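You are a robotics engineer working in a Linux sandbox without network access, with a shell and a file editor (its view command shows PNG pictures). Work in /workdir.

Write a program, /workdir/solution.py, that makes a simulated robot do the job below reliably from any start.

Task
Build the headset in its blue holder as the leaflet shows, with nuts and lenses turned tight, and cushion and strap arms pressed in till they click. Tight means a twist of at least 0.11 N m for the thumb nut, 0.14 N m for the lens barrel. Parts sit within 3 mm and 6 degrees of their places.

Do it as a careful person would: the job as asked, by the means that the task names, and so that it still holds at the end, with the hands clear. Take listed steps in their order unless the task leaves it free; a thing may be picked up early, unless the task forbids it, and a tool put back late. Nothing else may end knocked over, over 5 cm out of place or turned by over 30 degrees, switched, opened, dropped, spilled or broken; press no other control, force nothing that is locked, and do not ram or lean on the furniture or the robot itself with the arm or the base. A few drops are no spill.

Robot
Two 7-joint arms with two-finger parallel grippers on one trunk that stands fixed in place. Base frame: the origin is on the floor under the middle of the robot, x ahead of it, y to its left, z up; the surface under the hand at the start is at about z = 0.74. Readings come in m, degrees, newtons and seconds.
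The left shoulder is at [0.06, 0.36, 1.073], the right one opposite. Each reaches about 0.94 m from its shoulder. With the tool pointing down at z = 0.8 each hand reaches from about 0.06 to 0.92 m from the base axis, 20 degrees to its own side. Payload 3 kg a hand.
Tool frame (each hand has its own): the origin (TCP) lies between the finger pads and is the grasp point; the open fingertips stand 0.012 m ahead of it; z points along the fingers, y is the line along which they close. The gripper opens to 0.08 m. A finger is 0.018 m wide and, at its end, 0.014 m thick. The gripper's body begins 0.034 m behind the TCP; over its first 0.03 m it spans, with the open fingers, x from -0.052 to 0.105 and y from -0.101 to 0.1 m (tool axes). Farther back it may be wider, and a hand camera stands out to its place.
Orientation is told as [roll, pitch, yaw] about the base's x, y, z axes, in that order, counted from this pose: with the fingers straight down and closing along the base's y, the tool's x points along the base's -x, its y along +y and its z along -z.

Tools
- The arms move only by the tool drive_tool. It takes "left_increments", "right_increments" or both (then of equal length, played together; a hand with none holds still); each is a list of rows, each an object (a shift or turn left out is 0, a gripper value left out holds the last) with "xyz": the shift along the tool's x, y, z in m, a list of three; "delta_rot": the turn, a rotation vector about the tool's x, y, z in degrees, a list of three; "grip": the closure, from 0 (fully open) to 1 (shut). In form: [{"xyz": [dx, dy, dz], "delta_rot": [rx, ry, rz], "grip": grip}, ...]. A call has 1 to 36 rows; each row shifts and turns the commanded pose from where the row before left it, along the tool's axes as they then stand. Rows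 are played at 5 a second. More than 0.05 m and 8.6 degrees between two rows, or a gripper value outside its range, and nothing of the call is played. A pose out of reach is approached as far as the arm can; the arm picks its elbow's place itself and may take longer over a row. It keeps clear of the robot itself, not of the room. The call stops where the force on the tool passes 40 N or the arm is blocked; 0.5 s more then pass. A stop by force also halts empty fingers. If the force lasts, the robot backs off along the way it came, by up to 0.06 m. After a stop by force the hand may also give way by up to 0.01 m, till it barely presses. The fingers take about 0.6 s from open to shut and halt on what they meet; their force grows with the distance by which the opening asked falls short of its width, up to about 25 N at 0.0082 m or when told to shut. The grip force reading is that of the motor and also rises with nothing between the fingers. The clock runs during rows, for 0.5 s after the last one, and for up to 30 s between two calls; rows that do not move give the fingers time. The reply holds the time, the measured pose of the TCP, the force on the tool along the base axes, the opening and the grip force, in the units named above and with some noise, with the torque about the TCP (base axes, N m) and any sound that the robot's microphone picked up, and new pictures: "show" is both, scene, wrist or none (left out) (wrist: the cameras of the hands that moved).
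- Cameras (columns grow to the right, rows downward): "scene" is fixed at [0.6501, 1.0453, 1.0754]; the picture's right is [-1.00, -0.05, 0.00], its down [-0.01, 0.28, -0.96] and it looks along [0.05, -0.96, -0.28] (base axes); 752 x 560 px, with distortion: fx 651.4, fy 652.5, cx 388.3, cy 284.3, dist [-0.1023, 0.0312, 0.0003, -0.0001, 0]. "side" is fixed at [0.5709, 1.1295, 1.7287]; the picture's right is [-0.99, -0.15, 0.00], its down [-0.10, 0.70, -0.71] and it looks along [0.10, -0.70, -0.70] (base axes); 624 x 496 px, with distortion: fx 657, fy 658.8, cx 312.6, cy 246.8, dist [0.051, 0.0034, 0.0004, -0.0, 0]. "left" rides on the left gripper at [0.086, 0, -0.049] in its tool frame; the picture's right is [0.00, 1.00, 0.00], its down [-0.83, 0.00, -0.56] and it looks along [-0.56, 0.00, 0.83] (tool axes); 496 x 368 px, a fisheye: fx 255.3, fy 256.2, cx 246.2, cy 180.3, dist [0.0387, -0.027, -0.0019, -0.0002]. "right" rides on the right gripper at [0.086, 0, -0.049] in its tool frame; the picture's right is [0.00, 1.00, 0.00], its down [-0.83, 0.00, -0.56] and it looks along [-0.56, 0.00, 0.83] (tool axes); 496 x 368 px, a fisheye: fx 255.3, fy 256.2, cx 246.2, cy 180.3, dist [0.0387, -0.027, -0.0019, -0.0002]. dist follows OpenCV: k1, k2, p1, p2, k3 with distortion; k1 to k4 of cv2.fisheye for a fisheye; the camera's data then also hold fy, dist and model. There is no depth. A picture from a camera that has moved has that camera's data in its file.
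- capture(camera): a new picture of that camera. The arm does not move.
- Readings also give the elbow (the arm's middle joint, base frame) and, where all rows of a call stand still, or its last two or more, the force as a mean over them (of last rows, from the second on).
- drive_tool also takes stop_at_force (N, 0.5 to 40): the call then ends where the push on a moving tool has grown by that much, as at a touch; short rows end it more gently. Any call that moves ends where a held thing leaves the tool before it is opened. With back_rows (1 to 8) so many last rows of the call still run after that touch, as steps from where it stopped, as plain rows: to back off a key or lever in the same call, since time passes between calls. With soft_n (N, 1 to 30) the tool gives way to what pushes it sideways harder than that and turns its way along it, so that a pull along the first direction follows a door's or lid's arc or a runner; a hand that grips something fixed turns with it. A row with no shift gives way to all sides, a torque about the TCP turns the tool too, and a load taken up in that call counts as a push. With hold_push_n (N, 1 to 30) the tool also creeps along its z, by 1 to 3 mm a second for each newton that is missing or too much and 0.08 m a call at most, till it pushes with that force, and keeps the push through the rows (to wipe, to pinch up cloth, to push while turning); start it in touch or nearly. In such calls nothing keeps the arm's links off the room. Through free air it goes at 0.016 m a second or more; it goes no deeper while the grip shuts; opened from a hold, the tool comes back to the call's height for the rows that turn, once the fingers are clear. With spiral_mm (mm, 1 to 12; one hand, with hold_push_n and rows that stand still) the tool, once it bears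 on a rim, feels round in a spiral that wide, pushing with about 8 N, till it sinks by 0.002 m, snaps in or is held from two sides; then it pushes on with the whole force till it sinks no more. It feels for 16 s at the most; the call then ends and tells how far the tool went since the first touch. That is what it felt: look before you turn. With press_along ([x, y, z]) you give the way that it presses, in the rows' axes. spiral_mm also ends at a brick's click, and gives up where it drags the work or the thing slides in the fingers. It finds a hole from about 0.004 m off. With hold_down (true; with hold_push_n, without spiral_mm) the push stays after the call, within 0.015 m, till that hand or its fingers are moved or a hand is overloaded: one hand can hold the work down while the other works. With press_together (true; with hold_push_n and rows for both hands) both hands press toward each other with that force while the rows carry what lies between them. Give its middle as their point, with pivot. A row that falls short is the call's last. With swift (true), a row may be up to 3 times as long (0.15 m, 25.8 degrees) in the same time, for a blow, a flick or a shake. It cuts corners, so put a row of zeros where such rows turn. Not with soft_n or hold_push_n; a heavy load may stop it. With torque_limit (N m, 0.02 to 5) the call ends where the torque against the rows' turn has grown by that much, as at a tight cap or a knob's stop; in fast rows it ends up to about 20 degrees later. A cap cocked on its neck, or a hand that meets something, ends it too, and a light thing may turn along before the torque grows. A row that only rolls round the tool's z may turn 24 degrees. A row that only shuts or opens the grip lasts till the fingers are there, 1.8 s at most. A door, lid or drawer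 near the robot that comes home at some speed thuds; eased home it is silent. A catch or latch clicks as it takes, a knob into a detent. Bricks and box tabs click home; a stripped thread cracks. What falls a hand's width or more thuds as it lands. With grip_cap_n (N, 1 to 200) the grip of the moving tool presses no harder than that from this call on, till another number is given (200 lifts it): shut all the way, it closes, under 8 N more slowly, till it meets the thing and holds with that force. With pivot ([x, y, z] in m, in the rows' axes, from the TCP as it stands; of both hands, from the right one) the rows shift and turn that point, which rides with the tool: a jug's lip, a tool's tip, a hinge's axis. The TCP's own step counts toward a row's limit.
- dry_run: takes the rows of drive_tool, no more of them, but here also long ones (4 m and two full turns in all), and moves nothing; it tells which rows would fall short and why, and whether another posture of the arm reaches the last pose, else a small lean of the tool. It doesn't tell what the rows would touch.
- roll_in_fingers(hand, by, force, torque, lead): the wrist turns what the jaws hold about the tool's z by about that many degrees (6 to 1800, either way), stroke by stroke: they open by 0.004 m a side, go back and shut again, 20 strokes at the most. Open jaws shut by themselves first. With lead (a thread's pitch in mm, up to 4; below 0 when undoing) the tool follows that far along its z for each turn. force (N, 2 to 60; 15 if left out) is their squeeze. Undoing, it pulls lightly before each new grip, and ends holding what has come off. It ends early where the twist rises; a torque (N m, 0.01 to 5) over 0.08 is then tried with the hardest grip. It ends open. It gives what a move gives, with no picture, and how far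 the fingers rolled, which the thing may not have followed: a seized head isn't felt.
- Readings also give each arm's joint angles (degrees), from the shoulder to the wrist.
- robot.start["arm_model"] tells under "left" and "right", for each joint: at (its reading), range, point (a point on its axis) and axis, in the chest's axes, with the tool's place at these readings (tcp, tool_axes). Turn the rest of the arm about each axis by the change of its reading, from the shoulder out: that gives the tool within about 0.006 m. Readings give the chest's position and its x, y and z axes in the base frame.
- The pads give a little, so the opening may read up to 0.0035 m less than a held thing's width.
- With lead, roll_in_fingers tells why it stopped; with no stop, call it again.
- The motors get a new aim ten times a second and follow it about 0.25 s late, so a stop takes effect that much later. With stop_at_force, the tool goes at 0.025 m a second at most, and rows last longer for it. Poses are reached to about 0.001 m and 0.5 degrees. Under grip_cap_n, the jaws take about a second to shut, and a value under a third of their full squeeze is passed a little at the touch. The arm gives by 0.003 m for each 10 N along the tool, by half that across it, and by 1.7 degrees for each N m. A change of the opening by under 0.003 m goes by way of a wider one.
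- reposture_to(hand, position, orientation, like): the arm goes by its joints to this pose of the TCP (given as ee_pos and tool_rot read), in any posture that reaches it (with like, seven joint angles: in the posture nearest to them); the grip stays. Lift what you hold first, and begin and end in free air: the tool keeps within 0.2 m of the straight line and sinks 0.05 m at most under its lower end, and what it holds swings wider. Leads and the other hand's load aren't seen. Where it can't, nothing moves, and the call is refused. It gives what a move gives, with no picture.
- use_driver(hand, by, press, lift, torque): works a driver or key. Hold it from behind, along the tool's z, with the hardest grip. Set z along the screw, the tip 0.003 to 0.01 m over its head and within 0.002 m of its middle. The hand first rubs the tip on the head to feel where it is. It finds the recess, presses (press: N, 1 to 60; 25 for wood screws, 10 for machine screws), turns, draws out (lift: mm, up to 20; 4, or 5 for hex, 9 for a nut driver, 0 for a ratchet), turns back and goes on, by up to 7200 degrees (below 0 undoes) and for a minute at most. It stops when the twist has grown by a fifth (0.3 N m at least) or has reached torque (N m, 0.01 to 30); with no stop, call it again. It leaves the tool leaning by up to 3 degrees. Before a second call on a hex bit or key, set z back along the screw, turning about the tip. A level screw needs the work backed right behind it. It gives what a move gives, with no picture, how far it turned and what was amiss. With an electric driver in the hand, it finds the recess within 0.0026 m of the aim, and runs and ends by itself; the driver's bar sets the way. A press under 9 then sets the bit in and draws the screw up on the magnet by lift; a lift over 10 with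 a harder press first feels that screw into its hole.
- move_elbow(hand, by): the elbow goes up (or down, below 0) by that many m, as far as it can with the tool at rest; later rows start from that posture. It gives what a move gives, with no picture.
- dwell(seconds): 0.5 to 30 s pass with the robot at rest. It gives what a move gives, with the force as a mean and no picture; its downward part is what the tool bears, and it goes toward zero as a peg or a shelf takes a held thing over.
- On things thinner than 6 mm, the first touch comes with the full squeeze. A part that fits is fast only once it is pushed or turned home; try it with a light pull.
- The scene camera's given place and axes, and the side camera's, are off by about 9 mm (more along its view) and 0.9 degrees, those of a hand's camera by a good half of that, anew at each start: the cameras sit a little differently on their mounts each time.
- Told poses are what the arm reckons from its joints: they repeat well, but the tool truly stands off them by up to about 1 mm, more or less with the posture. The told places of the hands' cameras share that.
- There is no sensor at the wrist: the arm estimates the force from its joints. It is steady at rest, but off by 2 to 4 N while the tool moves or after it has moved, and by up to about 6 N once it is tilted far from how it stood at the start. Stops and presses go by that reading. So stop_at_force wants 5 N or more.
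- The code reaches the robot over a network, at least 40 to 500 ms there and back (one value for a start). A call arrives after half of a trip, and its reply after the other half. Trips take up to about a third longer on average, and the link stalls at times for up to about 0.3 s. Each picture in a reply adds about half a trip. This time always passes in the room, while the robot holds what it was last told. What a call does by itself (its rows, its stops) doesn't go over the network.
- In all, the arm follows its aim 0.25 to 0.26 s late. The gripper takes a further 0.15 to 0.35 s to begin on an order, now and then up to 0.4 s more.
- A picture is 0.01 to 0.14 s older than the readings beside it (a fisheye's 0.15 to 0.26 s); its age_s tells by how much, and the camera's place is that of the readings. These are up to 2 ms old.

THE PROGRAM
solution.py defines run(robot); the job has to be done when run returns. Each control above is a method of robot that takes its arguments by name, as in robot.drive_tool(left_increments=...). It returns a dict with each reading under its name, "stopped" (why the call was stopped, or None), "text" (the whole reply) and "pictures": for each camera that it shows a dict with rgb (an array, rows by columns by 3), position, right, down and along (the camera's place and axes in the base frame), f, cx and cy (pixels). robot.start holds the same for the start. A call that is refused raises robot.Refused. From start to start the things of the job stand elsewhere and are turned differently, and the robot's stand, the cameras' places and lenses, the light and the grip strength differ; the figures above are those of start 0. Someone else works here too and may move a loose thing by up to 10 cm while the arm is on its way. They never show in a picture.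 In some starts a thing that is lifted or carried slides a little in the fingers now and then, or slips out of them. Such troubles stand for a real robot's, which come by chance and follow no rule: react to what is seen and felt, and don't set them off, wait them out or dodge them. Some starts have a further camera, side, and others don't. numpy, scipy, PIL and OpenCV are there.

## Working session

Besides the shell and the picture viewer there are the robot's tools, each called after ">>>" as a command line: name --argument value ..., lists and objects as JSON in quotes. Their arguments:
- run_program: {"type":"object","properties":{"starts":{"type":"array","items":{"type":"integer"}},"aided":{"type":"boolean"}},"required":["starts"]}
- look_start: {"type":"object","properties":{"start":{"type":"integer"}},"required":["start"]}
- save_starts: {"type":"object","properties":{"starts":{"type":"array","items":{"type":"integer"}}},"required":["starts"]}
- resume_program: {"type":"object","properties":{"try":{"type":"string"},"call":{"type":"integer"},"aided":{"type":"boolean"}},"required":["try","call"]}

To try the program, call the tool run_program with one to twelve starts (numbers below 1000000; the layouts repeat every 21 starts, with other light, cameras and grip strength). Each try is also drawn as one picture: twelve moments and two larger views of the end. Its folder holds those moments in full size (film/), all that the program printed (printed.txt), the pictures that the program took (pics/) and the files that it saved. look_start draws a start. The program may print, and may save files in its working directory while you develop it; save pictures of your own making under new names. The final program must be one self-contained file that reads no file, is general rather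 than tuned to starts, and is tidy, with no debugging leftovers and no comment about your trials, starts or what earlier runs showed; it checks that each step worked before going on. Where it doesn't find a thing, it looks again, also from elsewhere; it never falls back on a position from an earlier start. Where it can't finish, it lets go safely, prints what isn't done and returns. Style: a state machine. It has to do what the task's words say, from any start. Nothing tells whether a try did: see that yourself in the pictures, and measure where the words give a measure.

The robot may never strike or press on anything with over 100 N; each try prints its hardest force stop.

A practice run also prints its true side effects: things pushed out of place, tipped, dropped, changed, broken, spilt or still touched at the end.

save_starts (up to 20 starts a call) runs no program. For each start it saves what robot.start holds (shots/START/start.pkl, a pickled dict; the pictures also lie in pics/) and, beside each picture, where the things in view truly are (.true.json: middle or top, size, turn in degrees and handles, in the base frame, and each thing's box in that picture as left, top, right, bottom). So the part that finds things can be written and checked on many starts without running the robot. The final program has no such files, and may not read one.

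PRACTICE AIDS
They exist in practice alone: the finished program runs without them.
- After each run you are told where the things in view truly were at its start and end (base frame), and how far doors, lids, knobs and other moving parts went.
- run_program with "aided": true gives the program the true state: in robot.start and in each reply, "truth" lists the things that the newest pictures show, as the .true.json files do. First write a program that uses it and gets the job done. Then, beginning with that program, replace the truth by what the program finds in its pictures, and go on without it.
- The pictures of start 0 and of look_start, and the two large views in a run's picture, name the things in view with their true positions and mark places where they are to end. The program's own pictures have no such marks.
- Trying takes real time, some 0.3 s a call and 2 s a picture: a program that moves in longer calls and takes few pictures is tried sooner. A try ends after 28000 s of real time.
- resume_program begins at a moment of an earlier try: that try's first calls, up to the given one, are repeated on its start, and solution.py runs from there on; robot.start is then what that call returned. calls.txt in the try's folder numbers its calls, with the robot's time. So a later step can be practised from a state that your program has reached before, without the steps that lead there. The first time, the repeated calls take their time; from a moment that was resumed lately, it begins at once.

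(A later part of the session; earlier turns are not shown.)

```bash
cd /workdir; cat src/70_job.py
```

```text
# ---------------------------------------------------------------- the job

FOUND = 0.3
TOUCH = 8.0
TRIES = 8
STAYED, SLID = (0.3, 0.3, 0.3, 0.3, 0.4, 0.3), (0.7, 0.3, 3.5, 0.5, 2.5, 0.5)
FACING_ROBOT = (-120, -60)
OUTLOOKS = {'left': [(640, 460), (840, 400), (600, 170)], 'right': [(630, -370), (850, -300), (590, -110)]}


class Stuck(Exception):
    """The job can't go on."""


class Part:
    """A part that isn't fitted yet, and where it was last seen."""

    def __init__(self, kind):
        self.kind, self.pose = kind, None


class Job:
    """The state machine: each state is a method that returns the next state."""

    def __init__(self, robot):
        readings = dict(robot.start)
        self.arms = [Arm(robot, hand, readings) for hand in ('left', 'right')]
        self.places = leaflet_places()
        self.loose = [Part(place.kind) for place in self.places]
        self.holder_shape, self.leaflet_shape, self.stand_shape = holder_shape(), leaflet_shape(), stand_shape()
        self.holder = self.stand = None
        self.views = [arm.view(readings['pictures'][arm.hand]) for arm in self.arms if arm.hand in readings['pictures']]
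        self.place = self.part = self.plan = self.held = None
        self.tries = collections.Counter()

    # What is where.

    def assembly(self, upto=None):
        """The holder with the parts fitted so far, or with those that come before a place."""
        places = self.places[:self.places.index(upto)] if upto else [p for p in self.places if p.filled is not None]
        return [(self.holder_shape, self.holder)] + [(p.kind.shape, self.holder @ p.pose()) for p in places]

    def things(self, without=None, upto=None):
        things = [(part.kind.shape, part.pose) for part in self.loose if part is not without and part.pose is not None]
        if self.stand is not None:
            things.append((self.stand_shape, self.stand))
        return things + (self.assembly(upto) if self.holder is not None else [])

    def note_parts(self, views, kinds):
        """Takes the best sightings in the views as the places of the loose parts of these kinds."""
        seen = []
        for kind in kinds:
            wanted, sure = sum(part.kind is kind for part in self.loose), []
            for view in views:
                if len(sure) < wanted:
                    found = sightings(view, kind.shape, BENCH_Z, count=wanted + 2)
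                    seen += [(merit, kind, pose) for merit, pose in found if merit > FOUND]
                    for merit, pose in found:
                        if merit > 0.5 and all(distance(pose, other) > 14 for other in sure):
                            sure.append(pose)
        for part in self.loose:
            if part.kind in kinds:
                part.pose = None
        for _, kind, pose in sorted(seen, key=lambda sight: -sight[0]):
            part = next((part for part in self.loose if part.kind is kind and part.pose is None), None)
            if part and room(apply(pose, [(0, 0, 3)]), np.zeros(1), self.things()) > 3:
                part.pose = placed(*pose[:2, 3], BENCH_Z, yaw_of(pose))

    # Getting about.

    def travel(self, arm, goal, opening=None):
        """Goes up, across and down to a pose, no higher than need be; tells why it stopped short, or None."""
        start, things = arm.pose, self.things(self.part if self.held is not None else None)
        points, radii = gripper_balls(round(max(arm.width, opening or 0)))
        if self.held is not None:
            load = apply(self.held, solid_points(self.part.kind.shape))
            points, radii = np.r_[points, load], np.r_[radii, np.zeros(len(load))]
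        floor = BENCH_Z + (14 if self.held is not None or distance(start, goal) < 60 else 65)

        def clear(pose):
            there = apply(pose, points)
            return there[:, 2].min() > floor and room(there, radii, things) > 9

        for level in min(start[2, 3], goal[2, 3]) + np.arange(0, 260, 10):
            up, over = (raised(pose, max(0, level - pose[2, 3])) for pose in (start, goal))
            if clear(up) and clear(over) and all(map(clear, arm.arc(up, over, 14))):
                break
        rise = straight(start, up, 18) + [up] if distance(start, up) > 0 else []
        sink = [over] + straight(over, goal, 18) if distance(over, goal) > 0 else []
        grips = {len(rise): opening} if opening is not None and abs(opening - arm.width) > 3 else None
        return arm.follow(rise + arm.arc(up, over) + sink + [goal], grips)

    def make_way(self, arm):
        """Sends the other arm to rest."""
        for other in self.arms:
            if other is not arm and distance(other.pose, other.rest) > 20:
                self.travel(other, other.rest)

    def look_at(self, arm, target, yaw, gap, tilts=(15, 0, -15, 30, -30)):
        """A view of a point from a side and a distance that the arm can manage, or None."""
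        for farther, tilt in itertools.product((0, 60, 120), tilts):
            pose = arm.viewpoint(np.array(target, float), yaw, tilt, gap + farther)
            if strain(arm, pose, 0) < 1 and gripper_room(pose, WIDEST, self.things()) > 20:
                self.make_way(arm)
                self.travel(arm, pose, WIDEST)
                return arm.look()
        return None

    def overlook(self, arm, yaw):
        views = (self.look_at(arm, (*spot, BENCH_Z), yaw, 300) for spot in OUTLOOKS[arm.hand])
        return [view for view in views if view]

    # The states.

    def find_holder(self):
        views = self.views
        for arm in self.arms + [None]:
            seen = [sight for view in views for sight in
                    sightings(view, self.holder_shape, BENCH_Z, count=1, sigma=(4, 4, 4, 0.5, 0.5, 3))]
            merit, pose = max(seen, key=lambda sight: sight.merit, default=(0, None))
            if merit > FOUND:
                self.holder = placed(*pose[:2, 3], BENCH_Z, yaw_of(pose))
                return self.survey
            views = self.overlook(arm, 0) if arm else []
        raise Stuck('the holder was not found')

    def survey(self):
        """Learns how each camera sits from views of the holder, and finds the parts and the leaflet."""
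        wide, close = [], []
        for arm in self.arms[::-1]:
            outlooks = self.overlook(arm, 0)
            views = [self.look_at(arm, self.holder[:3, 3], arm.side * yaw, 220) for yaw in (0, 50, -60, -120, -185)]
            views = [view for view in views if view]
            holder = calibrate(arm, views, self.holder_shape, self.holder)
            if holder is None:
                raise Stuck(f'the {arm.hand} camera does not show the holder well enough')
            self.holder = holder
            for view in outlooks:
                view.remount(arm.mount)
            wide, close = wide + outlooks, close + views
        self.views = []
        self.note_parts(wide + close, {part.kind: None for part in self.loose})
        return self.find_leaflet

    def find_leaflet(self):
        behind = self.holder @ placed(0, 190)
        low, high = behind[:2, 3] - [100, 250], behind[:2, 3] + [120, 250]
        for arm, yaw in itertools.product(self.arms, (0, 180)):
            view = self.look_at(arm, behind[:3, 3] + [0, 0, 50], yaw, 380, (-10, -25) if yaw == 0 else (50, 40))
            for merit, pose in sightings(view, self.leaflet_shape, BENCH_Z, low, high, 2, yaws=FACING_ROBOT)[:1] if view else ():
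                if merit > FOUND:
                    self.stand = pose @ LEAN
                    return self.choose
        self.stand = behind @ LEAN
        return self.choose

    def choose(self):
        """Settles which part moves next, and how."""
        self.place = next((place for place in self.places if place.filled is None), None)
        if self.place is None:
            return None
        self.tries[self.place.name] += 1
        if self.tries[self.place.name] > 3 * TRIES:
            raise Stuck(f'the {self.place.name} would not go in')
        for part in self.loose:
            if self.plan_ahead(part):
                return self.approach
        kind, seat = self.place.kind, self.holder @ self.place.pose()
        parts = [part for part in self.loose if part.kind is kind and part.pose is not None]
        if not parts:
            return self.search
        plans = [(plan_move(self.arms, kind, part.pose, seat, self.things(part)), part) for part in parts]
        plans = [(plan, part) for plan, part in plans if plan]
        if plans:
            self.plan, self.part = min(plans, key=lambda option: option[0].cost + 2 * (not option[0].final))
            return self.approach
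        raise Stuck(f'no hand can take the {kind.name}')

    def plan_ahead(self, part):
        """Plans to move a part away now if the growing headset would keep the hands from it."""
        if part.pose is None or part.kind is self.place.kind or distance(part.pose, self.holder) > 230:
            return False
        place = [place for place in self.places if place.kind is part.kind][-1]
        if within_grasp(self.arms, part.kind, part.pose, self.assembly(place)):
            return False
        things = self.things(part)
        holds = pick_holds(self.arms, part.kind, part.pose, things)
        self.part = part
        self.plan = staged_plan(self.arms, holds, part.kind, part.pose, self.holder @ place.pose(), things,
                                self.things(part, place))
        return self.plan is not None

    def search(self):
        """Looks over the whole bench for the parts that the next place needs."""
        for yaw, arm in itertools.product((0, 180), self.arms):
            self.note_parts(self.overlook(arm, yaw), [self.place.kind])
            if any(part.kind is self.place.kind and part.pose is not None for part in self.loose):
                return self.choose
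        raise Stuck(f'the {self.place.kind.name} was not found')

    def approach(self):
        """Brings the open hand over the part and looks whether it still lies there."""
        arm, part = self.plan.arm, self.part
        self.make_way(arm)
        self.travel(arm, raised(part.pose @ self.plan.grasp.pose, LOOK_HEIGHT), self.plan.opening)
        view, shape, was = arm.look(), part.kind.shape, part.pose
        fit = align(view, [(shape, was)], was, lying(shape, 1.5), self.things(part))
        pose = fit.change @ was
        if fit.support < 0.5 and fit.support * view.colour_match(shape, pose) < FOUND:
            part.pose = None
            view = self.look_at(arm, was[:3, 3], arm.twist(arm.pose)[0], 260) or view
            for merit, pose in sightings(view, shape, BENCH_Z, was[:2, 3] - 130, was[:2, 3] + 130):
                if merit > FOUND and room(apply(pose, [(0, 0, 3)]), np.zeros(1), self.things()) > 3:
                    part.pose = pose
                    break
            return self.choose
        part.pose = placed(*pose[:2, 3], BENCH_Z, yaw_of(pose))
        return self.pick if distance(was, pose) < 5 else self.choose

    def pick(self):
        """Takes the part and measures how it sits in the fingers."""
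        arm, part, grasp = self.plan.arm, self.part, self.plan.grasp
        tool = part.pose @ grasp.pose
        arm.move(raised(tool, 22))
        stopped = arm.move(tool, 4, stop_at_force=TOUCH)
        if not stopped:
            arm.set_opening(0)
            merit, pose = sighting(arm.look(), part.kind.shape, part.pose, (0.8, 0.8, 0.15, 0.1, 0.1, 2) if grasp.firm else (8, 8, 0.15, 0.1, 0.1, 15), self.things(part))
            if -(4 if grasp.firm else 20) < arm.width - grasp.width < 2 and arm.width > 1 and merit > 0.1:
                self.held = inverse(arm.pose) @ pose
                return self.carry if self.plan.final else self.set_down
            arm.set_opening(self.plan.opening)
        arm.move(raised(arm.pose, LOOK_HEIGHT))
        return self.choose

    def let_go(self):
        arm = self.plan.arm
        self.part.pose = arm.pose @ self.held
        self.held = None
        arm.set_opening(max(arm.width, self.plan.grasp.width) + RELEASE_GAP)

    def set_down(self):
        """Lays the part on the free spot."""
        arm = self.plan.arm
        tool = self.plan.goal @ inverse(self.held)
        self.travel(arm, raised(tool, 16))
        arm.move(raised(tool, -0.5), 3, stop_at_force=TOUCH)
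        self.let_go()
        arm.move(raised(arm.pose, LOOK_HEIGHT))
        return self.choose

    def carry(self):
        arm = self.plan.arm
        self.travel(arm, raised(self.plan.goal @ inverse(self.held), self.part.kind.hover + 8))
        return self.insert

    def sight_assembly(self, view, others):
        """Corrects the holder's pose to what this arm sees from here."""
        fit = align(view, self.assembly(), self.holder, (1, 1, 0.7, 0.08, 0.08, 0.15), others)
        if fit.support > 0.3:
            self.plan = self.plan._replace(goal=fit.change @ self.plan.goal)
            self.holder = fit.change @ self.holder

    def sight_load(self, view):
        """Corrects how the part sits in the fingers, where it may have slid."""
        shape, pose = self.part.kind.shape, view.tool @ self.held
        across = unit(np.cross(view.tool[:3, 1], UP))
        about = frame(np.stack([across, view.tool[:3, 1], np.cross(across, view.tool[:3, 1])], 1), view.tool[:3, 3])
        stayed, slid = (align(view, [(shape, pose)], about, sigma, self.assembly()) for sigma in (STAYED, SLID))
        fit = slid if slid.support > stayed.support + 0.06 else stayed
        self.held = inverse(view.tool) @ fit.change @ pose
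        return fit.support

    def short_of_seat(self):
        return (self.plan.arm.pose @ self.held)[2, 3] - self.plan.goal[2, 3]

    def lower(self):
        """Lowers the part until it bears; where it catches, eases it in with small circles."""
        arm = self.plan.arm
        tool = self.plan.goal @ inverse(self.held)
        arm.move(raised(tool, -2), 2, stop_at_force=TOUCH)
        if self.short_of_seat() > 1.8 and not self.part.kind.fastening:
            pressed = raised(tool, self.short_of_seat() - 2.5)
            ring = [shifted(pressed, [radius * math.cos(angle), radius * math.sin(angle), 0])
                    for radius, angle in zip(np.linspace(0.4, 1.5, 18), np.arange(18) * np.pi / 3)]
            arm.follow(ring + [pressed], stop_at_force=3 * TOUCH)
            arm.move(raised(tool, self.short_of_seat() + 0.5))
            arm.move(raised(tool, -2), 2, stop_at_force=TOUCH)

    def insert(self):
        """Lines the part up with its seat by sight and lowers it in."""
        arm, kind = self.plan.arm, self.part.kind
        view = arm.look()
        self.sight_load(view)
        self.sight_assembly(view, [(kind.shape, view.tool @ self.held)])
        arm.move(raised(self.plan.goal @ inverse(self.held), kind.hover))
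        self.lower()
        view = arm.look()
        self.sight_load(view)
        self.sight_assembly(view, [(kind.shape, view.tool @ self.held)])
        if kind.fastening:
            return getattr(self, kind.fastening)
        if self.short_of_seat() > 2.2:
            self.tries[self.place.name] += 1
            if self.tries[self.place.name] > TRIES:
                raise Stuck('jam')
            arm.move(raised(self.plan.goal @ inverse(self.held), kind.hover + 4), 6)
            return self.insert
        self.let_go()
        return self.inspect

    def screw(self):
        raise Stuck('screw')

    def click(self):
        raise Stuck('click')

    def inspect(self):
        """Looks whether the part sits in its place."""
        arm, shape = self.plan.arm, self.part.kind.shape
        arm.move(raised(arm.pose, 40))
        view = arm.look()
        self.sight_assembly(view, [(shape, self.plan.goal)])
        for sigma in (0.5, 0.5, 0.5, 0.3, 0.3, 0.5), (1.5, 1.5, 2.5, 2, 2, 2):
            fit = align(view, [(shape, self.plan.goal)], self.plan.goal, sigma, self.assembly())
        self.place.filled = self.place.pose()
        self.loose.remove(self.part)
        return self.choose

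    def finish(self):
        for arm in self.arms:
            self.travel(arm, arm.rest)


def run(robot):
    job = Job(robot)
    state = job.find_holder
    try:
        while state:
            state = state()
    except Stuck as why:
        print('Stopped:', why)
    job.finish()
```

```bash
cd /workdir; cat src/40_vision.py; cat dev/harness.py; cat dev/try.sh dev/build.sh dev/lg.sh dev/p1.py
```

```text
# ---------------------------------------------------------------- seeing

GAMMA = 2.2
# Colours as logarithms of brightness, red to green and blue to green, all against the bench's:
# where the colour lies when it is dull, where when it glares, and how far it scatters.
COLOURS = {
    'bench': ((-0.5, -0.01, 0.01), (0.2, 0.0, 0.0), (0.12, 0.025, 0.03)),
    'blue': ((-0.6, -0.34, 0.39), (-0.05, -0.2, 0.22), (0.2, 0.05, 0.06)),
    'brass': ((-0.65, 0.25, -1.3), (0.45, 0.06, -0.2), (0.3, 0.05, 0.13)),
    'dark': ((-1.9, -0.04, 0.07), (-0.55, -0.04, 0.07), (0.2, 0.06, 0.07)),
    'foam': ((-0.5, -0.05, 0.09), (-0.05, -0.05, 0.09), (0.15, 0.03, 0.04)),
    'green': ((-0.75, -0.72, -0.28), (-0.25, -0.3, -0.1), (0.25, 0.1, 0.08)),
    'grey': ((-0.15, -0.05, 0.09), (0.25, -0.05, 0.08), (0.12, 0.025, 0.03)),
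    'label': ((-0.1, -0.05, 0.08), (0.6, -0.01, 0.02), (0.1, 0.03, 0.04)),
    'navy': ((-1.4, -0.26, 0.6), (-0.5, -0.08, 0.2), (0.3, 0.07, 0.08)),
    'orange': ((-0.45, 0.38, -0.46), (0.1, 0.2, -0.16), (0.22, 0.05, 0.07)),
    'teal': ((-0.5, -0.3, 0.17), (0.1, -0.16, 0.12), (0.2, 0.05, 0.05)),
    'white': ((0.2, -0.03, 0.05), (0.6, 0.0, 0.0), (0.1, 0.04, 0.05)),
}
BENCH_Z = 740.0
BENCH_LOW, BENCH_HIGH = np.array([490.0, -520.0]), np.array([980.0, 660.0])


def plane_points(low, high, step, z):
    """A level grid of points, indexed by x and y."""
    x, y = np.meshgrid(np.arange(low[0], high[0], step), np.arange(low[1], high[1], step), indexing='ij')
    return np.stack([x, y, np.full(x.shape, z)], -1)


def gripper_boxes(width):
    """The gripper as boxes in the tool's frame, each a low and a high corner; fingers first."""
    boxes = []
    for side in (-1, 1):
        for half, inner, outer, back, tip in ((9, 0, 14.5, -4, 12), (9.5, 8, 19, -12, -4),
                                              (10, 12, 24, -20, -12), (10.5, 0, 27.5, -34, -20)):
            ys = sorted([side * (width / 2 + inner), side * (width / 2 + outer)])
            boxes.append(((-half, ys[0], back), (half, ys[1], tip)))
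    boxes += [((-23, -102, -110), (23, 102, -34)), ((-53, -18, -84), (-23, 18, -43)),
              ((74, -17, -84), (113, 17, -47))]
    return np.array(boxes, float)


class View:
    """A picture of a hand's camera, with where it was taken from and what hides things in it."""

    def __init__(self, picture, tool, mount, width):
        self.picture, self.tool, self.width = picture, tool, width
        self.rgb = np.ascontiguousarray(picture['rgb'])
        self.smooth = cv2.GaussianBlur((self.rgb.astype(np.float32) / 255) ** GAMMA, (0, 0), 0.6)
        self.focal = np.array([picture['f'], picture.get('fy', picture['f'])])
        self.centre = np.array([picture['cx'], picture['cy']])
        self.remount(mount)
        self.tones, self.maps = None, {}

    def likeness(self, colour):
        """A map of how much the picture looks like one of the colours, from 0 to 1."""
        if self.tones is None:
            logs = np.log(cv2.GaussianBlur(self.rgb.astype(np.float32), (0, 0), 0.7) + 6)
            tones = np.dstack([logs.mean(-1), logs[..., 0] - logs[..., 1], logs[..., 2] - logs[..., 1]])
            points = plane_points(BENCH_LOW, BENCH_HIGH, 8, BENCH_Z).reshape(-1, 3)
            points = points[self.shows(points)]
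            points = points[np.argsort(np.linalg.norm(points - self.eye, axis=1))[:2500]]
            bench = self.sample(tones, self.project(points)[None])[0] if len(points) else tones[180]
            self.tones = tones - np.median(bench, 0)
        if colour not in self.maps:
            dull, glaring, scatter = np.array(COLOURS[colour], np.float32)
            off, span = (self.tones - dull) / scatter, (glaring - dull) / scatter
            off -= np.clip(off @ span / (span @ span), 0, 1)[..., None] * span
            self.maps[colour] = 1 / (1 + np.sum(off * off, -1) / 6) ** 3
        return self.maps[colour]

    def colour_match(self, shape, pose, others=()):
        """How well the colours of a thing at this pose are borne out."""
        shares = []
        for colour, points in shape.swatches.items():
            points = apply(pose, points)
            values = self.sample(self.likeness(colour), self.project(points)[None])[0]
            shares.append(np.where(self.shows(points, others), values, 0.25).mean())
        return float(np.prod(shares) ** (1 / len(shares)))

    def remount(self, mount):
        self.mount = mount
        self.camera = self.tool @ mount
        self.eye = self.camera[:3, 3]

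    def project(self, points):
        q = (points - self.eye) @ self.camera[:3, :3]
        r = np.maximum(np.hypot(q[..., 0], q[..., 1]), 1e-9)
        angle = np.minimum(np.arctan2(r, q[..., 2]), 1.35)
        k, square = self.picture['dist'], angle * angle
        bent = angle * (1 + square * (k[0] + square * (k[1] + square * (k[2] + square * k[3]))))
        return q[..., :2] * (bent / r)[..., None] * self.focal + self.centre

    def sample(self, image, pixels):
        pixels = pixels.astype(np.float32)
        return cv2.remap(image, pixels[..., 0], pixels[..., 1], cv2.INTER_LINEAR, borderMode=cv2.BORDER_REPLICATE)

    def shows(self, points, things=()):
        """Which points are in the picture and hidden neither by the gripper nor by the things."""
        pixels = self.project(points)
        seen = np.all((pixels > 5) & (pixels < np.array(self.rgb.shape[1::-1]) - 6), -1)
        seen &= np.linalg.norm((pixels - self.centre) / self.focal, axis=-1) < 1.0
        eye = self.mount[:3, 3]
        way = apply(inverse(self.tool), points) - eye
        way = np.where(np.abs(way) < 1e-6, 1e-6, way)
        for low, high in gripper_boxes(self.width)[:9]:
            a, b = (low - 1.2 - eye) / way, (high + 1.2 - eye) / way
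            enter, leave = np.minimum(a, b).max(-1), np.maximum(a, b).min(-1)
            seen &= ~((enter < leave) & (enter < 1) & (leave > 0))
        for shape, pose in things:
            back = inverse(pose)
            seen[seen] = ~shape.hides(apply(back, points[seen]), apply(back, self.eye))
        return seen

    def edges(self, things, others=()):
        """The edge samples of the things that are in view: points, tangents, signs, weights."""
        found = []
        for shape, pose in things:
            to_eye = apply(inverse(pose), self.eye) - shape.points
            facing = np.einsum('nkj,nj->nk', shape.faces, to_eye)
            keep = (facing[:, 0] >= 0) & (facing[:, 1] <= 0)
            keep &= np.abs(np.sum(unit(to_eye) * shape.tangents, 1)) < 0.96
            points = apply(pose, shape.points + shape.bulges * unit(np.cross(shape.tangents, to_eye)))
            keep[keep] = self.shows(points[keep], list(things) + list(others))
            found.append(np.c_[points, shape.tangents @ pose[:3, :3].T, shape.signs, shape.weights, shape.ids][keep])
        return np.concatenate(found)

    def profiles(self, edges, reach):
        """The picture's contrast across each edge sample, at every half pixel out to the reach."""
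        pixels = self.project(edges[:, :3])
        along = unit(self.project(edges[:, :3] + 0.5 * edges[:, 3:6]) - pixels)
        across = np.c_[along[:, 1], -along[:, 0]]
        steps = np.arange(-reach - 0.5, reach + 0.6, 0.5)
        line = pixels[:, None] + steps[None, :, None] * across[:, None]
        colour = sum(self.sample(self.smooth, line + k * along[:, None]) for k in (-1.2, 0, 1.2)) / 3
        slope = colour[:, 2:] - colour[:, :-2]
        bright = slope.mean(-1)
        hue = np.linalg.norm(slope - bright[..., None], axis=-1)
        sign = edges[:, 6:7]
        contrast = np.where(sign == 0, np.hypot(bright, hue), np.maximum(sign * bright, 0))
        level = colour[:, 1:-1].mean(-1) ** (1 / GAMMA)
        strength = contrast / (contrast + GAMMA * level ** (GAMMA - 1) * (0.004 + 0.025 * level) + 1e-6)
        return across, contrast, strength

    def shifts(self, points, across, about):
        """How far each edge sample moves across itself, in pixels, for each motion of a frame."""
        pixels = self.project(points)
        gradient = np.stack([np.sum((self.project(points + 0.1 * axis) - pixels) * across, 1) / 0.1
                             for axis in about[:3, :3].T], 1)
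        return np.c_[gradient, np.radians(np.cross(apply(inverse(about), points), gradient))]


def nearest_peaks(contrast, strength):
    """For each profile, the offset in pixels of its best peak near the middle, and its strength."""
    offsets = (np.arange(contrast.shape[1]) - contrast.shape[1] // 2) * 0.5
    peak = (contrast[:, 1:-1] >= contrast[:, :-2]) & (contrast[:, 1:-1] > contrast[:, 2:])
    merit = peak * strength[:, 1:-1] * np.exp(-0.5 * (offsets[1:-1] / 1.6) ** 2)
    best, rows = merit.argmax(1) + 1, np.arange(len(contrast))
    before, at, after = (contrast[rows, best + k] for k in (-1, 0, 1))
    fine = 0.25 * (before - after) / np.minimum(before - 2 * at + after, -1e-6)
    return offsets[best] + np.clip(fine, -0.25, 0.25), strength[rows, best] * (merit.max(1) > 0)


GUESSES = special.ndtri(qmc.Halton(6, seed=0).random(2000).clip(0.01, 0.99)) * 1.2
Fit = collections.namedtuple('Fit', 'change support count information')


def align(view, things, about, sigma, others=(), search=True):
    """The common motion of the things that best lays their edges on those in the picture.

    sigma is the expected shift along and turn about each axis of the frame 'about'. The result's
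    change is that motion in the base frame, its support the share of edges that were found.
    """
    sigma = np.array(sigma, float)
    edges = view.edges(things, others)
    if len(edges) < 8:
        return Fit(np.eye(4), 0.0, 0, np.zeros((6, 6)))

    def moved(six):
        change = about @ motion(six) @ inverse(about)
        return change, np.c_[apply(change, edges[:, :3]), edges[:, 3:6] @ change[:3, :3].T, edges[:, 6:]]

    six = np.zeros(6)
    for scale in (1.0, 0.45, 0.18) if search else ():
        now = moved(six)[1][::max(1, len(edges) // 200)]
        across, _, strength = view.profiles(now, 20)
        rates = view.shifts(now[:, :3], across, about)
        step = scale * math.sqrt(np.mean(np.sum((rates * sigma) ** 2, 1)))
        strength = ndimage.gaussian_filter1d(strength ** 2, max(0.5, 0.5 * step), axis=1)
        tries = np.r_[np.zeros((1, 6)), GUESSES * sigma * scale]
        cells = np.clip(np.rint(2 * tries @ rates.T).astype(int) + 40, 0, 80)
        merit = strength[np.arange(len(now)), cells] @ now[:, 7] / now[:, 7].sum()
        six = six + tries[np.argmax(merit - 0.002 * np.sum(((six + tries) / sigma) ** 2, 1))]
    if search:
        change = moved(six)[0]
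        edges = view.edges([(shape, change @ pose) for shape, pose in things], others)
        if len(edges) < 8:
            return Fit(np.eye(4), 0.0, 0, np.zeros((6, 6)))
        edges = moved(six_of(inverse(motion(six))))[1]
    for tolerance in 1.5, 1.0, 0.7, 0.5, 0.5:
        change, now = moved(six)
        across, contrast, strength = view.profiles(now, 4)
        offsets, strength = nearest_peaks(contrast, strength)
        rates = np.c_[view.shifts(now[:, :3], across, about), now[:, 6]]
        bloom, extra = 0.0, np.zeros(7)
        for _ in range(3):
            weights = now[:, 7] * strength ** 2 / (1 + ((offsets - rates @ extra) / tolerance) ** 2) ** 2
            weights = weights * 3.0 / (1 + len(now) / 150)
            information = rates.T @ (rates * weights[:, None])
            prior = 1 / np.r_[sigma, 0.3] ** 2
            extra = np.linalg.solve(information + np.diag(prior),
                                    rates.T @ (weights * offsets) - prior * np.r_[six, bloom])
        six = six + extra[:6]
    found = strength * np.exp(-0.5 * ((offsets - rates @ extra) / 0.7) ** 2)
    support = float(np.average(found, weights=now[:, 7]))
    information = information[:6, :6] - np.outer(information[:6, 6], information[6, :6]) / (information[6, 6] + prior[6])
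    return Fit(moved(six)[0], support, len(now), information)


def colour_peaks(view, shape, z, low, high, count, yaws):
    """The upright poses between two corners of the bench where a thing's colours match best."""
    step = 2.0 if shape.radius < 40 else 3.5
    rim = int((shape.radius + 20) / step) + 2
    low, high = np.maximum(low, view.eye[:2] - 520), np.minimum(high, view.eye[:2] + 520)
    if np.any(high - low < 2 * step):
        return []
    cells = plane_points(low - rim * step, high + rim * step, step, z)
    size = np.array(cells.shape[:2]) - 2 * rim
    seen = view.shows(cells[::3, ::3].reshape(-1, 3)).reshape(cells[::3, ::3].shape[:2])
    seen = np.repeat(np.repeat(seen, 3, 0), 3, 1)[:cells.shape[0], :cells.shape[1]]
    layers = {}
    for colour, points in shape.swatches.items():
        for height in {point[2] for point in points}:
            values = view.sample(view.likeness(colour), view.project(cells + [0, 0, height]))
            layers[colour, height] = np.where(seen, values, np.float32(0.15))
    yaws = np.arange(*yaws or (0, max(shape.period, 1)), min(15.0, math.degrees(1.6 * step / shape.radius)))
    best, best_yaw = np.zeros(size, np.float32), np.zeros(size)
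    for yaw in yaws:
        match = np.ones(size, np.float32)
        for colour, points in shape.swatches.items():
            total = np.zeros(size, np.float32)
            for (i, j), point in zip(np.rint(apply(placed(yaw=yaw), points)[:, :2] / step).astype(int) + rim, points):
                total += layers[colour, point[2]][i:i + size[0], j:j + size[1]]
            match *= total / len(points)
        best_yaw[match > best] = yaw
        best = np.maximum(best, match)
    best = cv2.GaussianBlur(best, (0, 0), 0.8) ** (1 / len(shape.swatches))
    peaks = []
    for _ in range(count):
        i, j = np.unravel_index(best.argmax(), size)
        if best[i, j] < 0.3:
            break
        peaks.append(placed(*cells[i + rim, j + rim], best_yaw[i, j]))
        cv2.circle(best, (int(j), int(i)), int(min(shape.radius + 5, 30) / step), 0, -1)
    return peaks


Sighting = collections.namedtuple('Sighting', 'merit pose')
LYING = (2.5, 2.5, 0.3, 0.1, 0.1, 5.0)


def lying(shape, doubt):
    """How far off a thing that lies on the bench may be, along and about each axis."""
    return doubt, doubt, 0.3, 0.1, 0.1, min(5.0, math.degrees(doubt / shape.radius)) if shape.period else 0.01


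def sighting(view, shape, guess, sigma, others=()):
    """A thing's pose near a guess, and how well its edges and colours bear it out."""
    sigma = np.array(sigma, float)
    sigma[5] = min(sigma[5], math.degrees(sigma[0] / shape.radius)) if shape.period else 0.01
    fit = align(view, [(shape, guess)], guess, sigma, others)
    pose = fit.change @ guess
    return Sighting(fit.support * view.colour_match(shape, pose, others), pose)


def sightings(view, shape, z, low=BENCH_LOW, high=BENCH_HIGH, count=3, sigma=LYING, others=(), yaws=None):
    """Where the picture shows such a thing lying between two corners of the bench, best first."""
    turns = [0] if yaws else {0: [0], 90: [0, 22, 45, 67], 180: [0], 360: [0, 180]}[shape.period]
    found = [max((sighting(view, shape, guess @ placed(yaw=yaw), sigma, others) for yaw in turns),
                 key=lambda seen: seen.merit) for guess in colour_peaks(view, shape, z, low, high, count, yaws)]
    return sorted(found, key=lambda seen: -seen.merit)
"""dev wrapper: logs calls and fits, checkpoints the job at each state, resumes"""
import sys,os,pickle,json,time,io,traceback,glob
sys.path.insert(0,'/workdir/dev')
import numpy as np, sol
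from sol import *
np.set_printoptions(suppress=True,linewidth=220,precision=2)
LOG=open('log.txt','w'); FITS=[]; REPLIES=[]
def log(*a): print(*a,file=LOG,flush=True)
def f(x,n=1): return '['+' '.join(('%.*f'%(n,v)) for v in np.ravel(x))+']'
def short(t):
    for a,b in (('stopped in row','STOP'),(' (left hand)',''),(' (right hand)',''),(': the force on the tool changed by as much as was asked',' force'),("; the commanded pose now lies on the row's line, as far along as the tool got",''),('; the commanded pose is now the measured one',' cmd=meas')): t=t.replace(a,b)
    return t
class Wrap:
    def __init__(s,robot,n): s.r=robot; s.start=robot.start; s.n=n; s.job=None; s.cmd={}
    def __getattr__(s,name):
        def call(**k):
            s.n+=1
            try: r=getattr(s.r,name)(**k)
            except Exception as e: log('#%d'%s.n,name,'REFUSED',e); raise
            for p in r.get('pictures',{}).values(): p['n']=s.n
            h=k.get('hand') or k.get('camera') or ('left' if 'left_increments' in k else 'right')
            o=' '.join('%s=%s'%(a.replace('stop_at_force','saf'),b) for a,b in k.items() if 'increments' not in a and a not in('hand','camera','press_along'))
            extra=[l for l in r['text'].split('\n') if l.strip() and not l.startswith(('left_','right_','chest ','t:')) and 'allow a turn' not in l and 'pics/' not in l]
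            if h+'_ee_pos' in r:
                ax=Rotation.from_euler('xyz',r[h+'_tool_rot'],degrees=True).as_matrix()@DOWN; T=frame(ax,np.array(r[h+'_ee_pos'])*1e3); j=s.job; rel=''
                if j is not None and j.held is not None and j.plan is not None: rel='pg'+f(np.r_[(inverse(j.holder)@T@j.held)[:3,3]-(inverse(j.holder)@j.plan.goal)[:3,3],turn_of(inverse(j.holder)@T@j.held@inverse(j.plan.goal)@j.holder)],2)
                log('  #%d %.0fs'%(s.n,r['t']),h[0].upper(),name if name!='drive_tool' else '%dr'%len(k[h+'_increments']),o or '',f(T[:3,3]),rel or f(r[h+'_tool_rot']),'w%.1f'%(r[h+'_width']*1e3),'F',f(r[h+'_ft_force']),'Tz %.2f'%r[h+'_torque'][2],'q7 %.0f'%r[h+'_joint angles'][6],short(' | '.join(extra))[:400])
            elif name!='capture': log('  #%d'%s.n,name,' | '.join(extra)[:400])
            return r
        return call
def names(job):
    d={id(p.kind.shape):p.kind.name for p in job.places}; d.update({id(job.holder_shape):'holder',id(job.stand_shape):'stand',id(job.leaflet_shape):'leaflet'}); return d
def shapes(job):
    d={p.kind.name:p.kind.shape for p in job.places}; d.update(holder=job.holder_shape,stand=job.stand_shape,leaflet=job.leaflet_shape); return d
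def save(job,state,n):
    class P(pickle.Pickler):
        def persistent_id(s,o):
            if isinstance(o,Kind): return ('kind',o.name)
            if isinstance(o,Place): return ('place',o.name)
            if isinstance(o,Arm): return ('arm',o.hand)
    os.makedirs('ck',exist_ok=True)
    d={k:v for k,v in vars(job).items() if k not in('arms','places','views') and not isinstance(v,Shape)}
    P(open('ck/%d.pkl'%n,'wb')).dump((d,[p.filled for p in job.places],[a.mount for a in job.arms],state))
def load(job,path):
    class U(pickle.Unpickler):
        def persistent_load(s,i): return {'kind':{p.kind.name:p.kind for p in job.places},'place':{p.name:p for p in job.places},'arm':{a.hand:a for a in job.arms}}[i[0]][i[1]]
    d,fl,ms,state=U(open(path,'rb')).load(); vars(job).update(d)
    for p,x in zip(job.places,fl): p.filled=x
    for a,m in zip(job.arms,ms): a.mount=m
    return state
def main(robot,resume=None,until=None,patch=None):
    n=resume[1] if resume else 0
    w=Wrap(robot,n); w.start=dict(w.start); w.start.setdefault('pictures',{})
    if resume and 'left_ee_pos' not in w.start: w.start=dict(w.dwell(seconds=.5))
    job=Job(w); w.job=job; N=names(job); state='find_holder'
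    if resume: state=load(job,'/workdir/runs/%s/ck/%d.pkl'%resume); log('resumed',resume,state)
    raw=sol.align
    def al(view,things,about,sigma,*a,**k):
        r=raw(view,things,about,sigma,*a,**k); st=[x.name for x in traceback.extract_stack()]
        if 'sightings' not in st and 'calibrate' not in st:
            log('     fit p%s'%view.picture.get('n'),N.get(id(things[0][0])),'sup %.2f n%d'%(r.support,r.count),f(six_of(inverse(about)@r.change@about),2))
            FITS.append((view.picture.get('n'),view.tool,view.mount,view.width,[(N.get(id(s)),r.change@p) for s,p in things],[(N.get(id(s)),p) for s,p in (a[0] if a else k.get('others',()))]))
        return r
    sol.align=al
    if patch: patch(job,log)
    t0=time.time()
    try:
        while state:
            save(job,state,w.n); P=job.plan
            log('%s @%d'%(state.upper(),w.n),*([job.place.name,'<-',job.part.kind.name,P.arm.hand,'tilt',P.grasp.tilt,'final' if P.final else 'stage','cost %.1f'%P.cost,'open',P.opening,f(six_of(job.part.pose)[[0,1,5]])] if state=='approach' else []))
            if until and until(job,state): break
            was=state; state=getattr(job,state)(); state=state and state.__name__
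            if was=='survey':
                log('  mounts',[f(six_of(inverse(MOUNT)@a.mount),2) for a in job.arms],'holder',f(six_of(job.holder),2)); log('  parts',[(p.kind.name.split()[-1],None if p.pose is None else f(np.r_[p.pose[:2,3],yaw_of(p.pose)],0)) for p in job.loose])
            if was=='find_leaflet': log('  leaflet',f(six_of(job.stand@inverse(LEAN))))
        else: job.finish()
    except Stuck as e: log('STUCK',e); print('STUCK',e)
    except Exception: log(traceback.format_exc()); print(traceback.format_exc()[-1500:])
    finally: pickle.dump(FITS,open('fits.pkl','wb'))
    print('done',[p.name for p in job.places if p.filled is not None][-1:],'calls',w.n,'real %.0f'%(time.time()-t0))
#!/bin/bash
# try.sh 'resume' 'until expr' [patch module]
cd /workdir; dev/build.sh
cat > solution.py <<P
import sys; sys.path.insert(0,'/workdir/dev')
import harness
${3:+import $3}
def run(robot): harness.main(robot,resume=${1:-None},until=lambda job,state:${2:-False},patch=${3:+$3.patch or }None)
P
#!/bin/bash
cd /workdir; python3 - <<'P'
import glob
parts=[open(f).read().strip('\n') for f in sorted(glob.glob('src/*.py'))]
open('/workdir/dev/sol.py','w').write('\n\n\n'.join(parts)+'\n')
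P
#!/bin/bash
# lg.sh RUN [from-pattern] [width]
grep -v "^CHOOSE\|^CARRY\|^PICK" /workdir/runs/$(printf %03d $1)_*/log.txt | sed -n "/${2:-.}/,\$p" | cut -c1-${3:-170}
from sol import *
import sol
def roll(angle):
    n=math.ceil(abs(angle)/23.5); return [{'delta_rot':[0,0,angle/n]}]*n
def patch(job,log):
    def screw(job):
        arm=job.plan.arm; g=job.plan.goal
        def see(h):
            view=arm.look()
            sol.align(view,[(job.part.kind.shape,raised(g,h))],g,(.5,.5,1.5,.05,.05,.01),job.assembly())
        arm.move(raised(arm.pose,-0.7))
        first=arm.twist(arm.pose)[1]+135
        arm.drive(roll(first)+[STILL])
        for i in range(9):
            arm.drive([{'grip':closure(20)},{'xyz':[0,0,0.0006*(i<7)]}]+roll(-270)+[STILL,{'grip':closure(13.5)},STILL]+roll(270)+[STILL])
            if i in (3,5,6,7,8): see(2.5 if i<5 else 0)
        arm.drive([{'grip':closure(20)}]+roll(-135)+[STILL])
        arm.call('roll_in_fingers',hand=arm.hand,by=360,lead=0.8,torque=0.16); see(0)
        arm.drive([{'grip':1},STILL,STILL])
        for i in range(5): arm.drive(roll(10)+[STILL]*3)
        arm.drive(roll(60)+[STILL]*3); see(0)
        raise Stuck('test')
    Job.screw=screw
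```

```bash
cd /workdir; cat dev/fv.py dev/ck.py dev/sub.py; ls runs
```

```text
"""fv.py RUN cols n[,n..] : overlays of the logged fits for capture call numbers"""
import sys; sys.path.insert(0,'/workdir/dev')
from dv import *
import re
NAMES=dict(KIND,**{'fan':'fan','battery':'battery','holder':'holder'})
def run_dir(r): return glob.glob('/workdir/runs/%03d_*'%int(r))[0]
def pic_files(r):
    d=run_dir(r); fs=sorted(glob.glob(d+'/pics/*t.png'),key=lambda f:int(f.split('/')[-1].split('_')[0]))
    caps=[int(l.split()[0]) for l in open(d+'/calls.txt') if 'capture' in l]
    return dict(zip(caps[::-1],fs[::-1]))
def fits(r): return pickle.load(open(run_dir(r)+'/fits.pkl','rb'))
def th(l): return [(SH[NAMES[n]],p) for n,p in l if n in NAMES]
def getview(r,n):
    for m,tool,mount,width,things,others in fits(r):
        if m==n: return View(common.loadpic(pic_files(r)[n]),tool,mount,width)
if __name__=='__main__':
    r=sys.argv[1]; cols=int(sys.argv[2]); pf=pic_files(r); F=fits(r); ims=[]
    W=1500//cols
    for a in sys.argv[3:]:
        raw=a.endswith('r'); n=int(a.rstrip('r'))
        if raw:
            im=cv2.imread(pf[n]); im=cv2.resize(im,None,fx=W/496,fy=W/496,interpolation=cv2.INTER_CUBIC); cv2.putText(im,a,(3,14),0,.5,(0,0,255),1); ims.append(im); continue
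        for m,tool,mount,width,things,others in F:
            if m==n:
                im=overlay(View(common.loadpic(pf[n]),tool,mount,width),th(things),th(others),size=(W,W*3//4)); cv2.putText(im,'%d %s'%(n,things[0][0]),(3,14),0,.5,(0,255,255),1); ims.append(im)
    montage(ims,cols,'/workdir/v/a.png')
import sys,os; sys.path.insert(0,'/workdir/dev')
os.chdir('/tmp')
import harness, glob, common
from sol import *
def job_at(r,n=None):
    d=glob.glob('/workdir/runs/%03d_*'%int(r))[0]
    if n is None: n=max(int(f.split('/')[-1][:-4]) for f in glob.glob(d+'/ck/*.pkl'))
    class R: start=dict(common.start(0),pictures={})
    job=Job(R); st=harness.load(job,d+'/ck/%d.pkl'%n); return job,st
def sub(f,a,b,n=None):
    f=f if '/' in f else __import__('glob').glob('/workdir/src/%s*.py'%f)[0]
    s=open(f).read(); assert a in s,(f,a); assert n or s.count(a)==1,(f,a,s.count(a)); open(f,'w').write(s.replace(a,b))
def cut(f,a,b,new):
    f=f if '/' in f else __import__('glob').glob('/workdir/src/%s*.py'%f)[0]
    s=open(f).read(); i=s.index(a); j=s.index(b,i) if b else len(s); open(f,'w').write(s[:i]+new+s[j:])
003_start2
004_start0
005_start0
006_start0
007_start16
008_start16
009_start16
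010_start5
011_start5
012_start5
013_start5
014_start5
015_start5
016_start5
```

```bash
cd /workdir; dev/lg.sh 16 . 330; dev/lg.sh 14 . 330 | tail -22; ls runs/016_start5; cat runs/016_start5/*.json 2>/dev/null | head -c 1500
```

```text
resumed ('012_start5', 230) screw
SCREW @230
  #231 470s L 2r  [760.7 73.5 812.4] pg[-0.40 -0.43 4.93 0.10 -0.06 -0.07] w15.4 F [1.7 0.7 0.6] Tz -0.06 q7 -63 
  #232 472s L 6r  [760.4 73.1 812.1] pg[0.67 -0.55 4.63 0.20 0.31 -112.17] w15.4 F [1.6 0.2 1.5] Tz -0.01 q7 -167 
  #233 480s L 30r  [760.4 72.7 810.4] pg[1.06 -0.59 2.93 0.10 0.24 -111.77] w15.7 F [2.8 -0.7 0.0] Tz -0.03 q7 -166 
  #234 488s L 30r  [760.6 72.8 810.1] pg[0.92 -0.38 2.62 0.04 0.34 -111.97] w15.6 F [1.6 1.2 -0.9] Tz -0.11 q7 -166 
  #235 496s L 30r  [760.7 72.9 810.1] pg[0.87 -0.26 2.63 0.20 0.31 -111.87] w14.6 F [0.4 -1.1 0.9] Tz -0.14 q7 -166 
  #236 504s L 30r  [760.7 73.2 809.6] pg[0.59 -0.19 2.13 0.40 0.44 -111.87] w14.6 F [1.6 0.8 0.0] Tz 0.20 q7 -166 
     fit p237 thumb nut sup 0.76 n50 [0.55 -0.30 -0.61 0.00 0.00 0.00]
  #238 513s L 30r  [760.5 73.3 808.5] pg[0.43 -0.45 1.02 0.14 0.41 -111.87] w14.6 F [1.5 0.2 -0.6] Tz 0.01 q7 -166 
  #239 521s L 30r  [760.2 73.7 808.5] pg[0.16 -0.81 1.03 0.40 0.01 -111.87] w14.6 F [2.9 -0.2 -0.1] Tz 0.06 q7 -166 
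     fit p240 thumb nut sup 0.75 n50 [0.29 -0.33 0.95 0.00 0.00 -0.00]
  #241 530s L 30r  [759.2 73.8 808.3] pg[-0.04 -1.80 0.83 0.11 0.24 -111.97] w14.6 F [-4.9 1.1 3.9] Tz 0.17 q7 -166 
     fit p242 thumb nut sup 0.78 n50 [0.53 -0.37 0.13 0.00 0.00 -0.00]
  #243 539s L 30r  [760.4 73.7 808.3] pg[0.13 -0.59 0.83 0.34 0.11 -112.17] w14.9 F [-2.5 1.3 2.5] Tz 0.10 q7 -166 
     fit p244 thumb nut sup 0.76 n50 [0.27 -0.22 -0.33 0.00 0.00 -0.00]
  #245 549s L 30r  [760.5 73.3 808.3] pg[0.43 -0.45 0.82 0.14 0.41 -111.87] w15.5 F [1.5 -0.6 1.2] Tz 0.01 q7 -166 
     fit p246 thumb nut sup 0.76 n51 [0.53 -0.33 -0.34 0.00 0.00 0.00]
  #247 552s L 8r  [760.2 72.8 806.8] pg[0.30 -1.29 -0.68 -0.46 -0.09 23.03] w20.2 F [0.1 -0.8 -2.3] Tz -0.07 q7 -40 
  #248 580s L roll_in_fingers by=360 lead=0.8 torque=0.16 [759.7 72.3 808.5] pg[1.24 -1.16 1.03 0.06 0.40 -85.67] w25.4 F [2.0 -0.7 0.3] Tz -0.12 q7 -141 fingers rolled: 145.0 | strokes: 4 | stopped: the twist at the wrist rose to the torque asked for
     fit p249 thumb nut sup 0.60 n75 [1.06 -0.10 -0.11 0.00 0.00 0.00]
  #250 582s L 3r  [759.7 72.3 808.5] pg[1.24 -1.16 1.03 0.06 0.40 -85.67] w14.4 F [1.3 0.4 1.3] Tz -0.11 q7 -141 
  #251 584s L 4r  [759.9 72.4 808.5] pg[1.23 -0.99 1.03 0.12 0.37 -95.57] w14.4 F [2.4 -0.6 1.4] Tz 0.10 q7 -150 
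  #252 585s L 4r  [759.9 72.6 808.5] pg[1.13 -0.99 1.03 0.26 0.40 -105.67] w15.0 F [2.2 0.1 1.0] Tz 0.23 q7 -160 
  #253 587s L 4r  [759.9 72.8 808.5] pg[1.02 -1.06 1.03 0.33 0.35 -115.87] w15.4 F [2.3 -1.9 -0.3] Tz -0.12 q7 -169 
  #254 588s L 4r  [760.0 72.7 808.9] pg[1.21 -1.00 1.43 0.50 0.36 -125.77] w15.0 F [2.2 -0.8 -1.0] Tz -0.09 q7 -179 
  #255 590s L 4r  [759.8 72.5 808.9] pg[1.36 -1.21 1.43 0.27 0.72 -135.77] w14.4 F [1.1 -1.1 -1.3] Tz -0.06 q7 -188 
  #256 591s L 6r  [760.0 72.2 809.0] pg[1.63 -1.32 1.52 -0.10 0.53 -166.57] w15.2 F [1.3 -3.4 0.2] Tz 0.05 q7 -209 left hand out of reach, approached as far as the arm can: row 2 (row 2: joint 7 at its end (1 is at the shoulder); short by 0.0 m and 10.0 degrees)
     fit p257 thumb nut sup 0.77 n53 [0.33 -1.61 -0.75 0.00 0.00 0.00]
STUCK test
resumed ('012_start5', 230) screw
SCREW @230
  #231 497s L roll_in_fingers by=360 lead=1.5 torque=0.16 [760.1 72.7 812.4] pg[0.30 -1.16 4.93 -0.30 0.24 -0.67] w25.4 F [-0.6 -0.9 0.9] Tz -0.09 q7 -63 fingers rolled: 360.0 | strokes: 4
     fit p232 thumb nut sup 0.53 n76 [0.00 -0.74 1.74 0.01 0.00 -0.00]
  #233 526s L roll_in_fingers by=360 lead=1.5 torque=0.16 [759.9 73.2 812.0] pg[-0.23 -1.26 4.53 -0.00 0.34 -0.87] w25.4 F [1.7 0.1 1.7] Tz -0.07 q7 -63 fingers rolled: 360.0 | strokes: 4
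     fit p234 thumb nut sup 0.33 n76 [-0.04 -0.67 0.56 0.01 -0.00 -0.00]
  #235 556s L roll_in_fingers by=360 lead=1.5 torque=0.16 [759.5 73.3 811.3] pg[-0.40 -1.66 3.83 0.00 0.54 -1.07] w25.4 F [0.3 -1.4 -0.7] Tz -0.10 q7 -63 fingers rolled: 360.0 | strokes: 4
     fit p236 thumb nut sup 0.23 n76 [-0.04 -0.48 -0.37 0.00 -0.00 -0.00]
  #237 585s L roll_in_fingers by=360 lead=1.5 torque=0.16 [759.0 73.2 810.4] pg[-0.41 -2.09 2.94 0.21 0.83 -1.07] w25.6 F [2.4 -0.1 -0.4] Tz -0.03 q7 -63 fingers rolled: 360.0 | strokes: 4
     fit p238 thumb nut sup 0.23 n76 [-0.03 -0.20 -1.09 0.00 -0.00 -0.00]
STUCK test
calls.txt
ck
film
film.png
fits.pkl
log.txt
pics
printed.txt
solution.py
```

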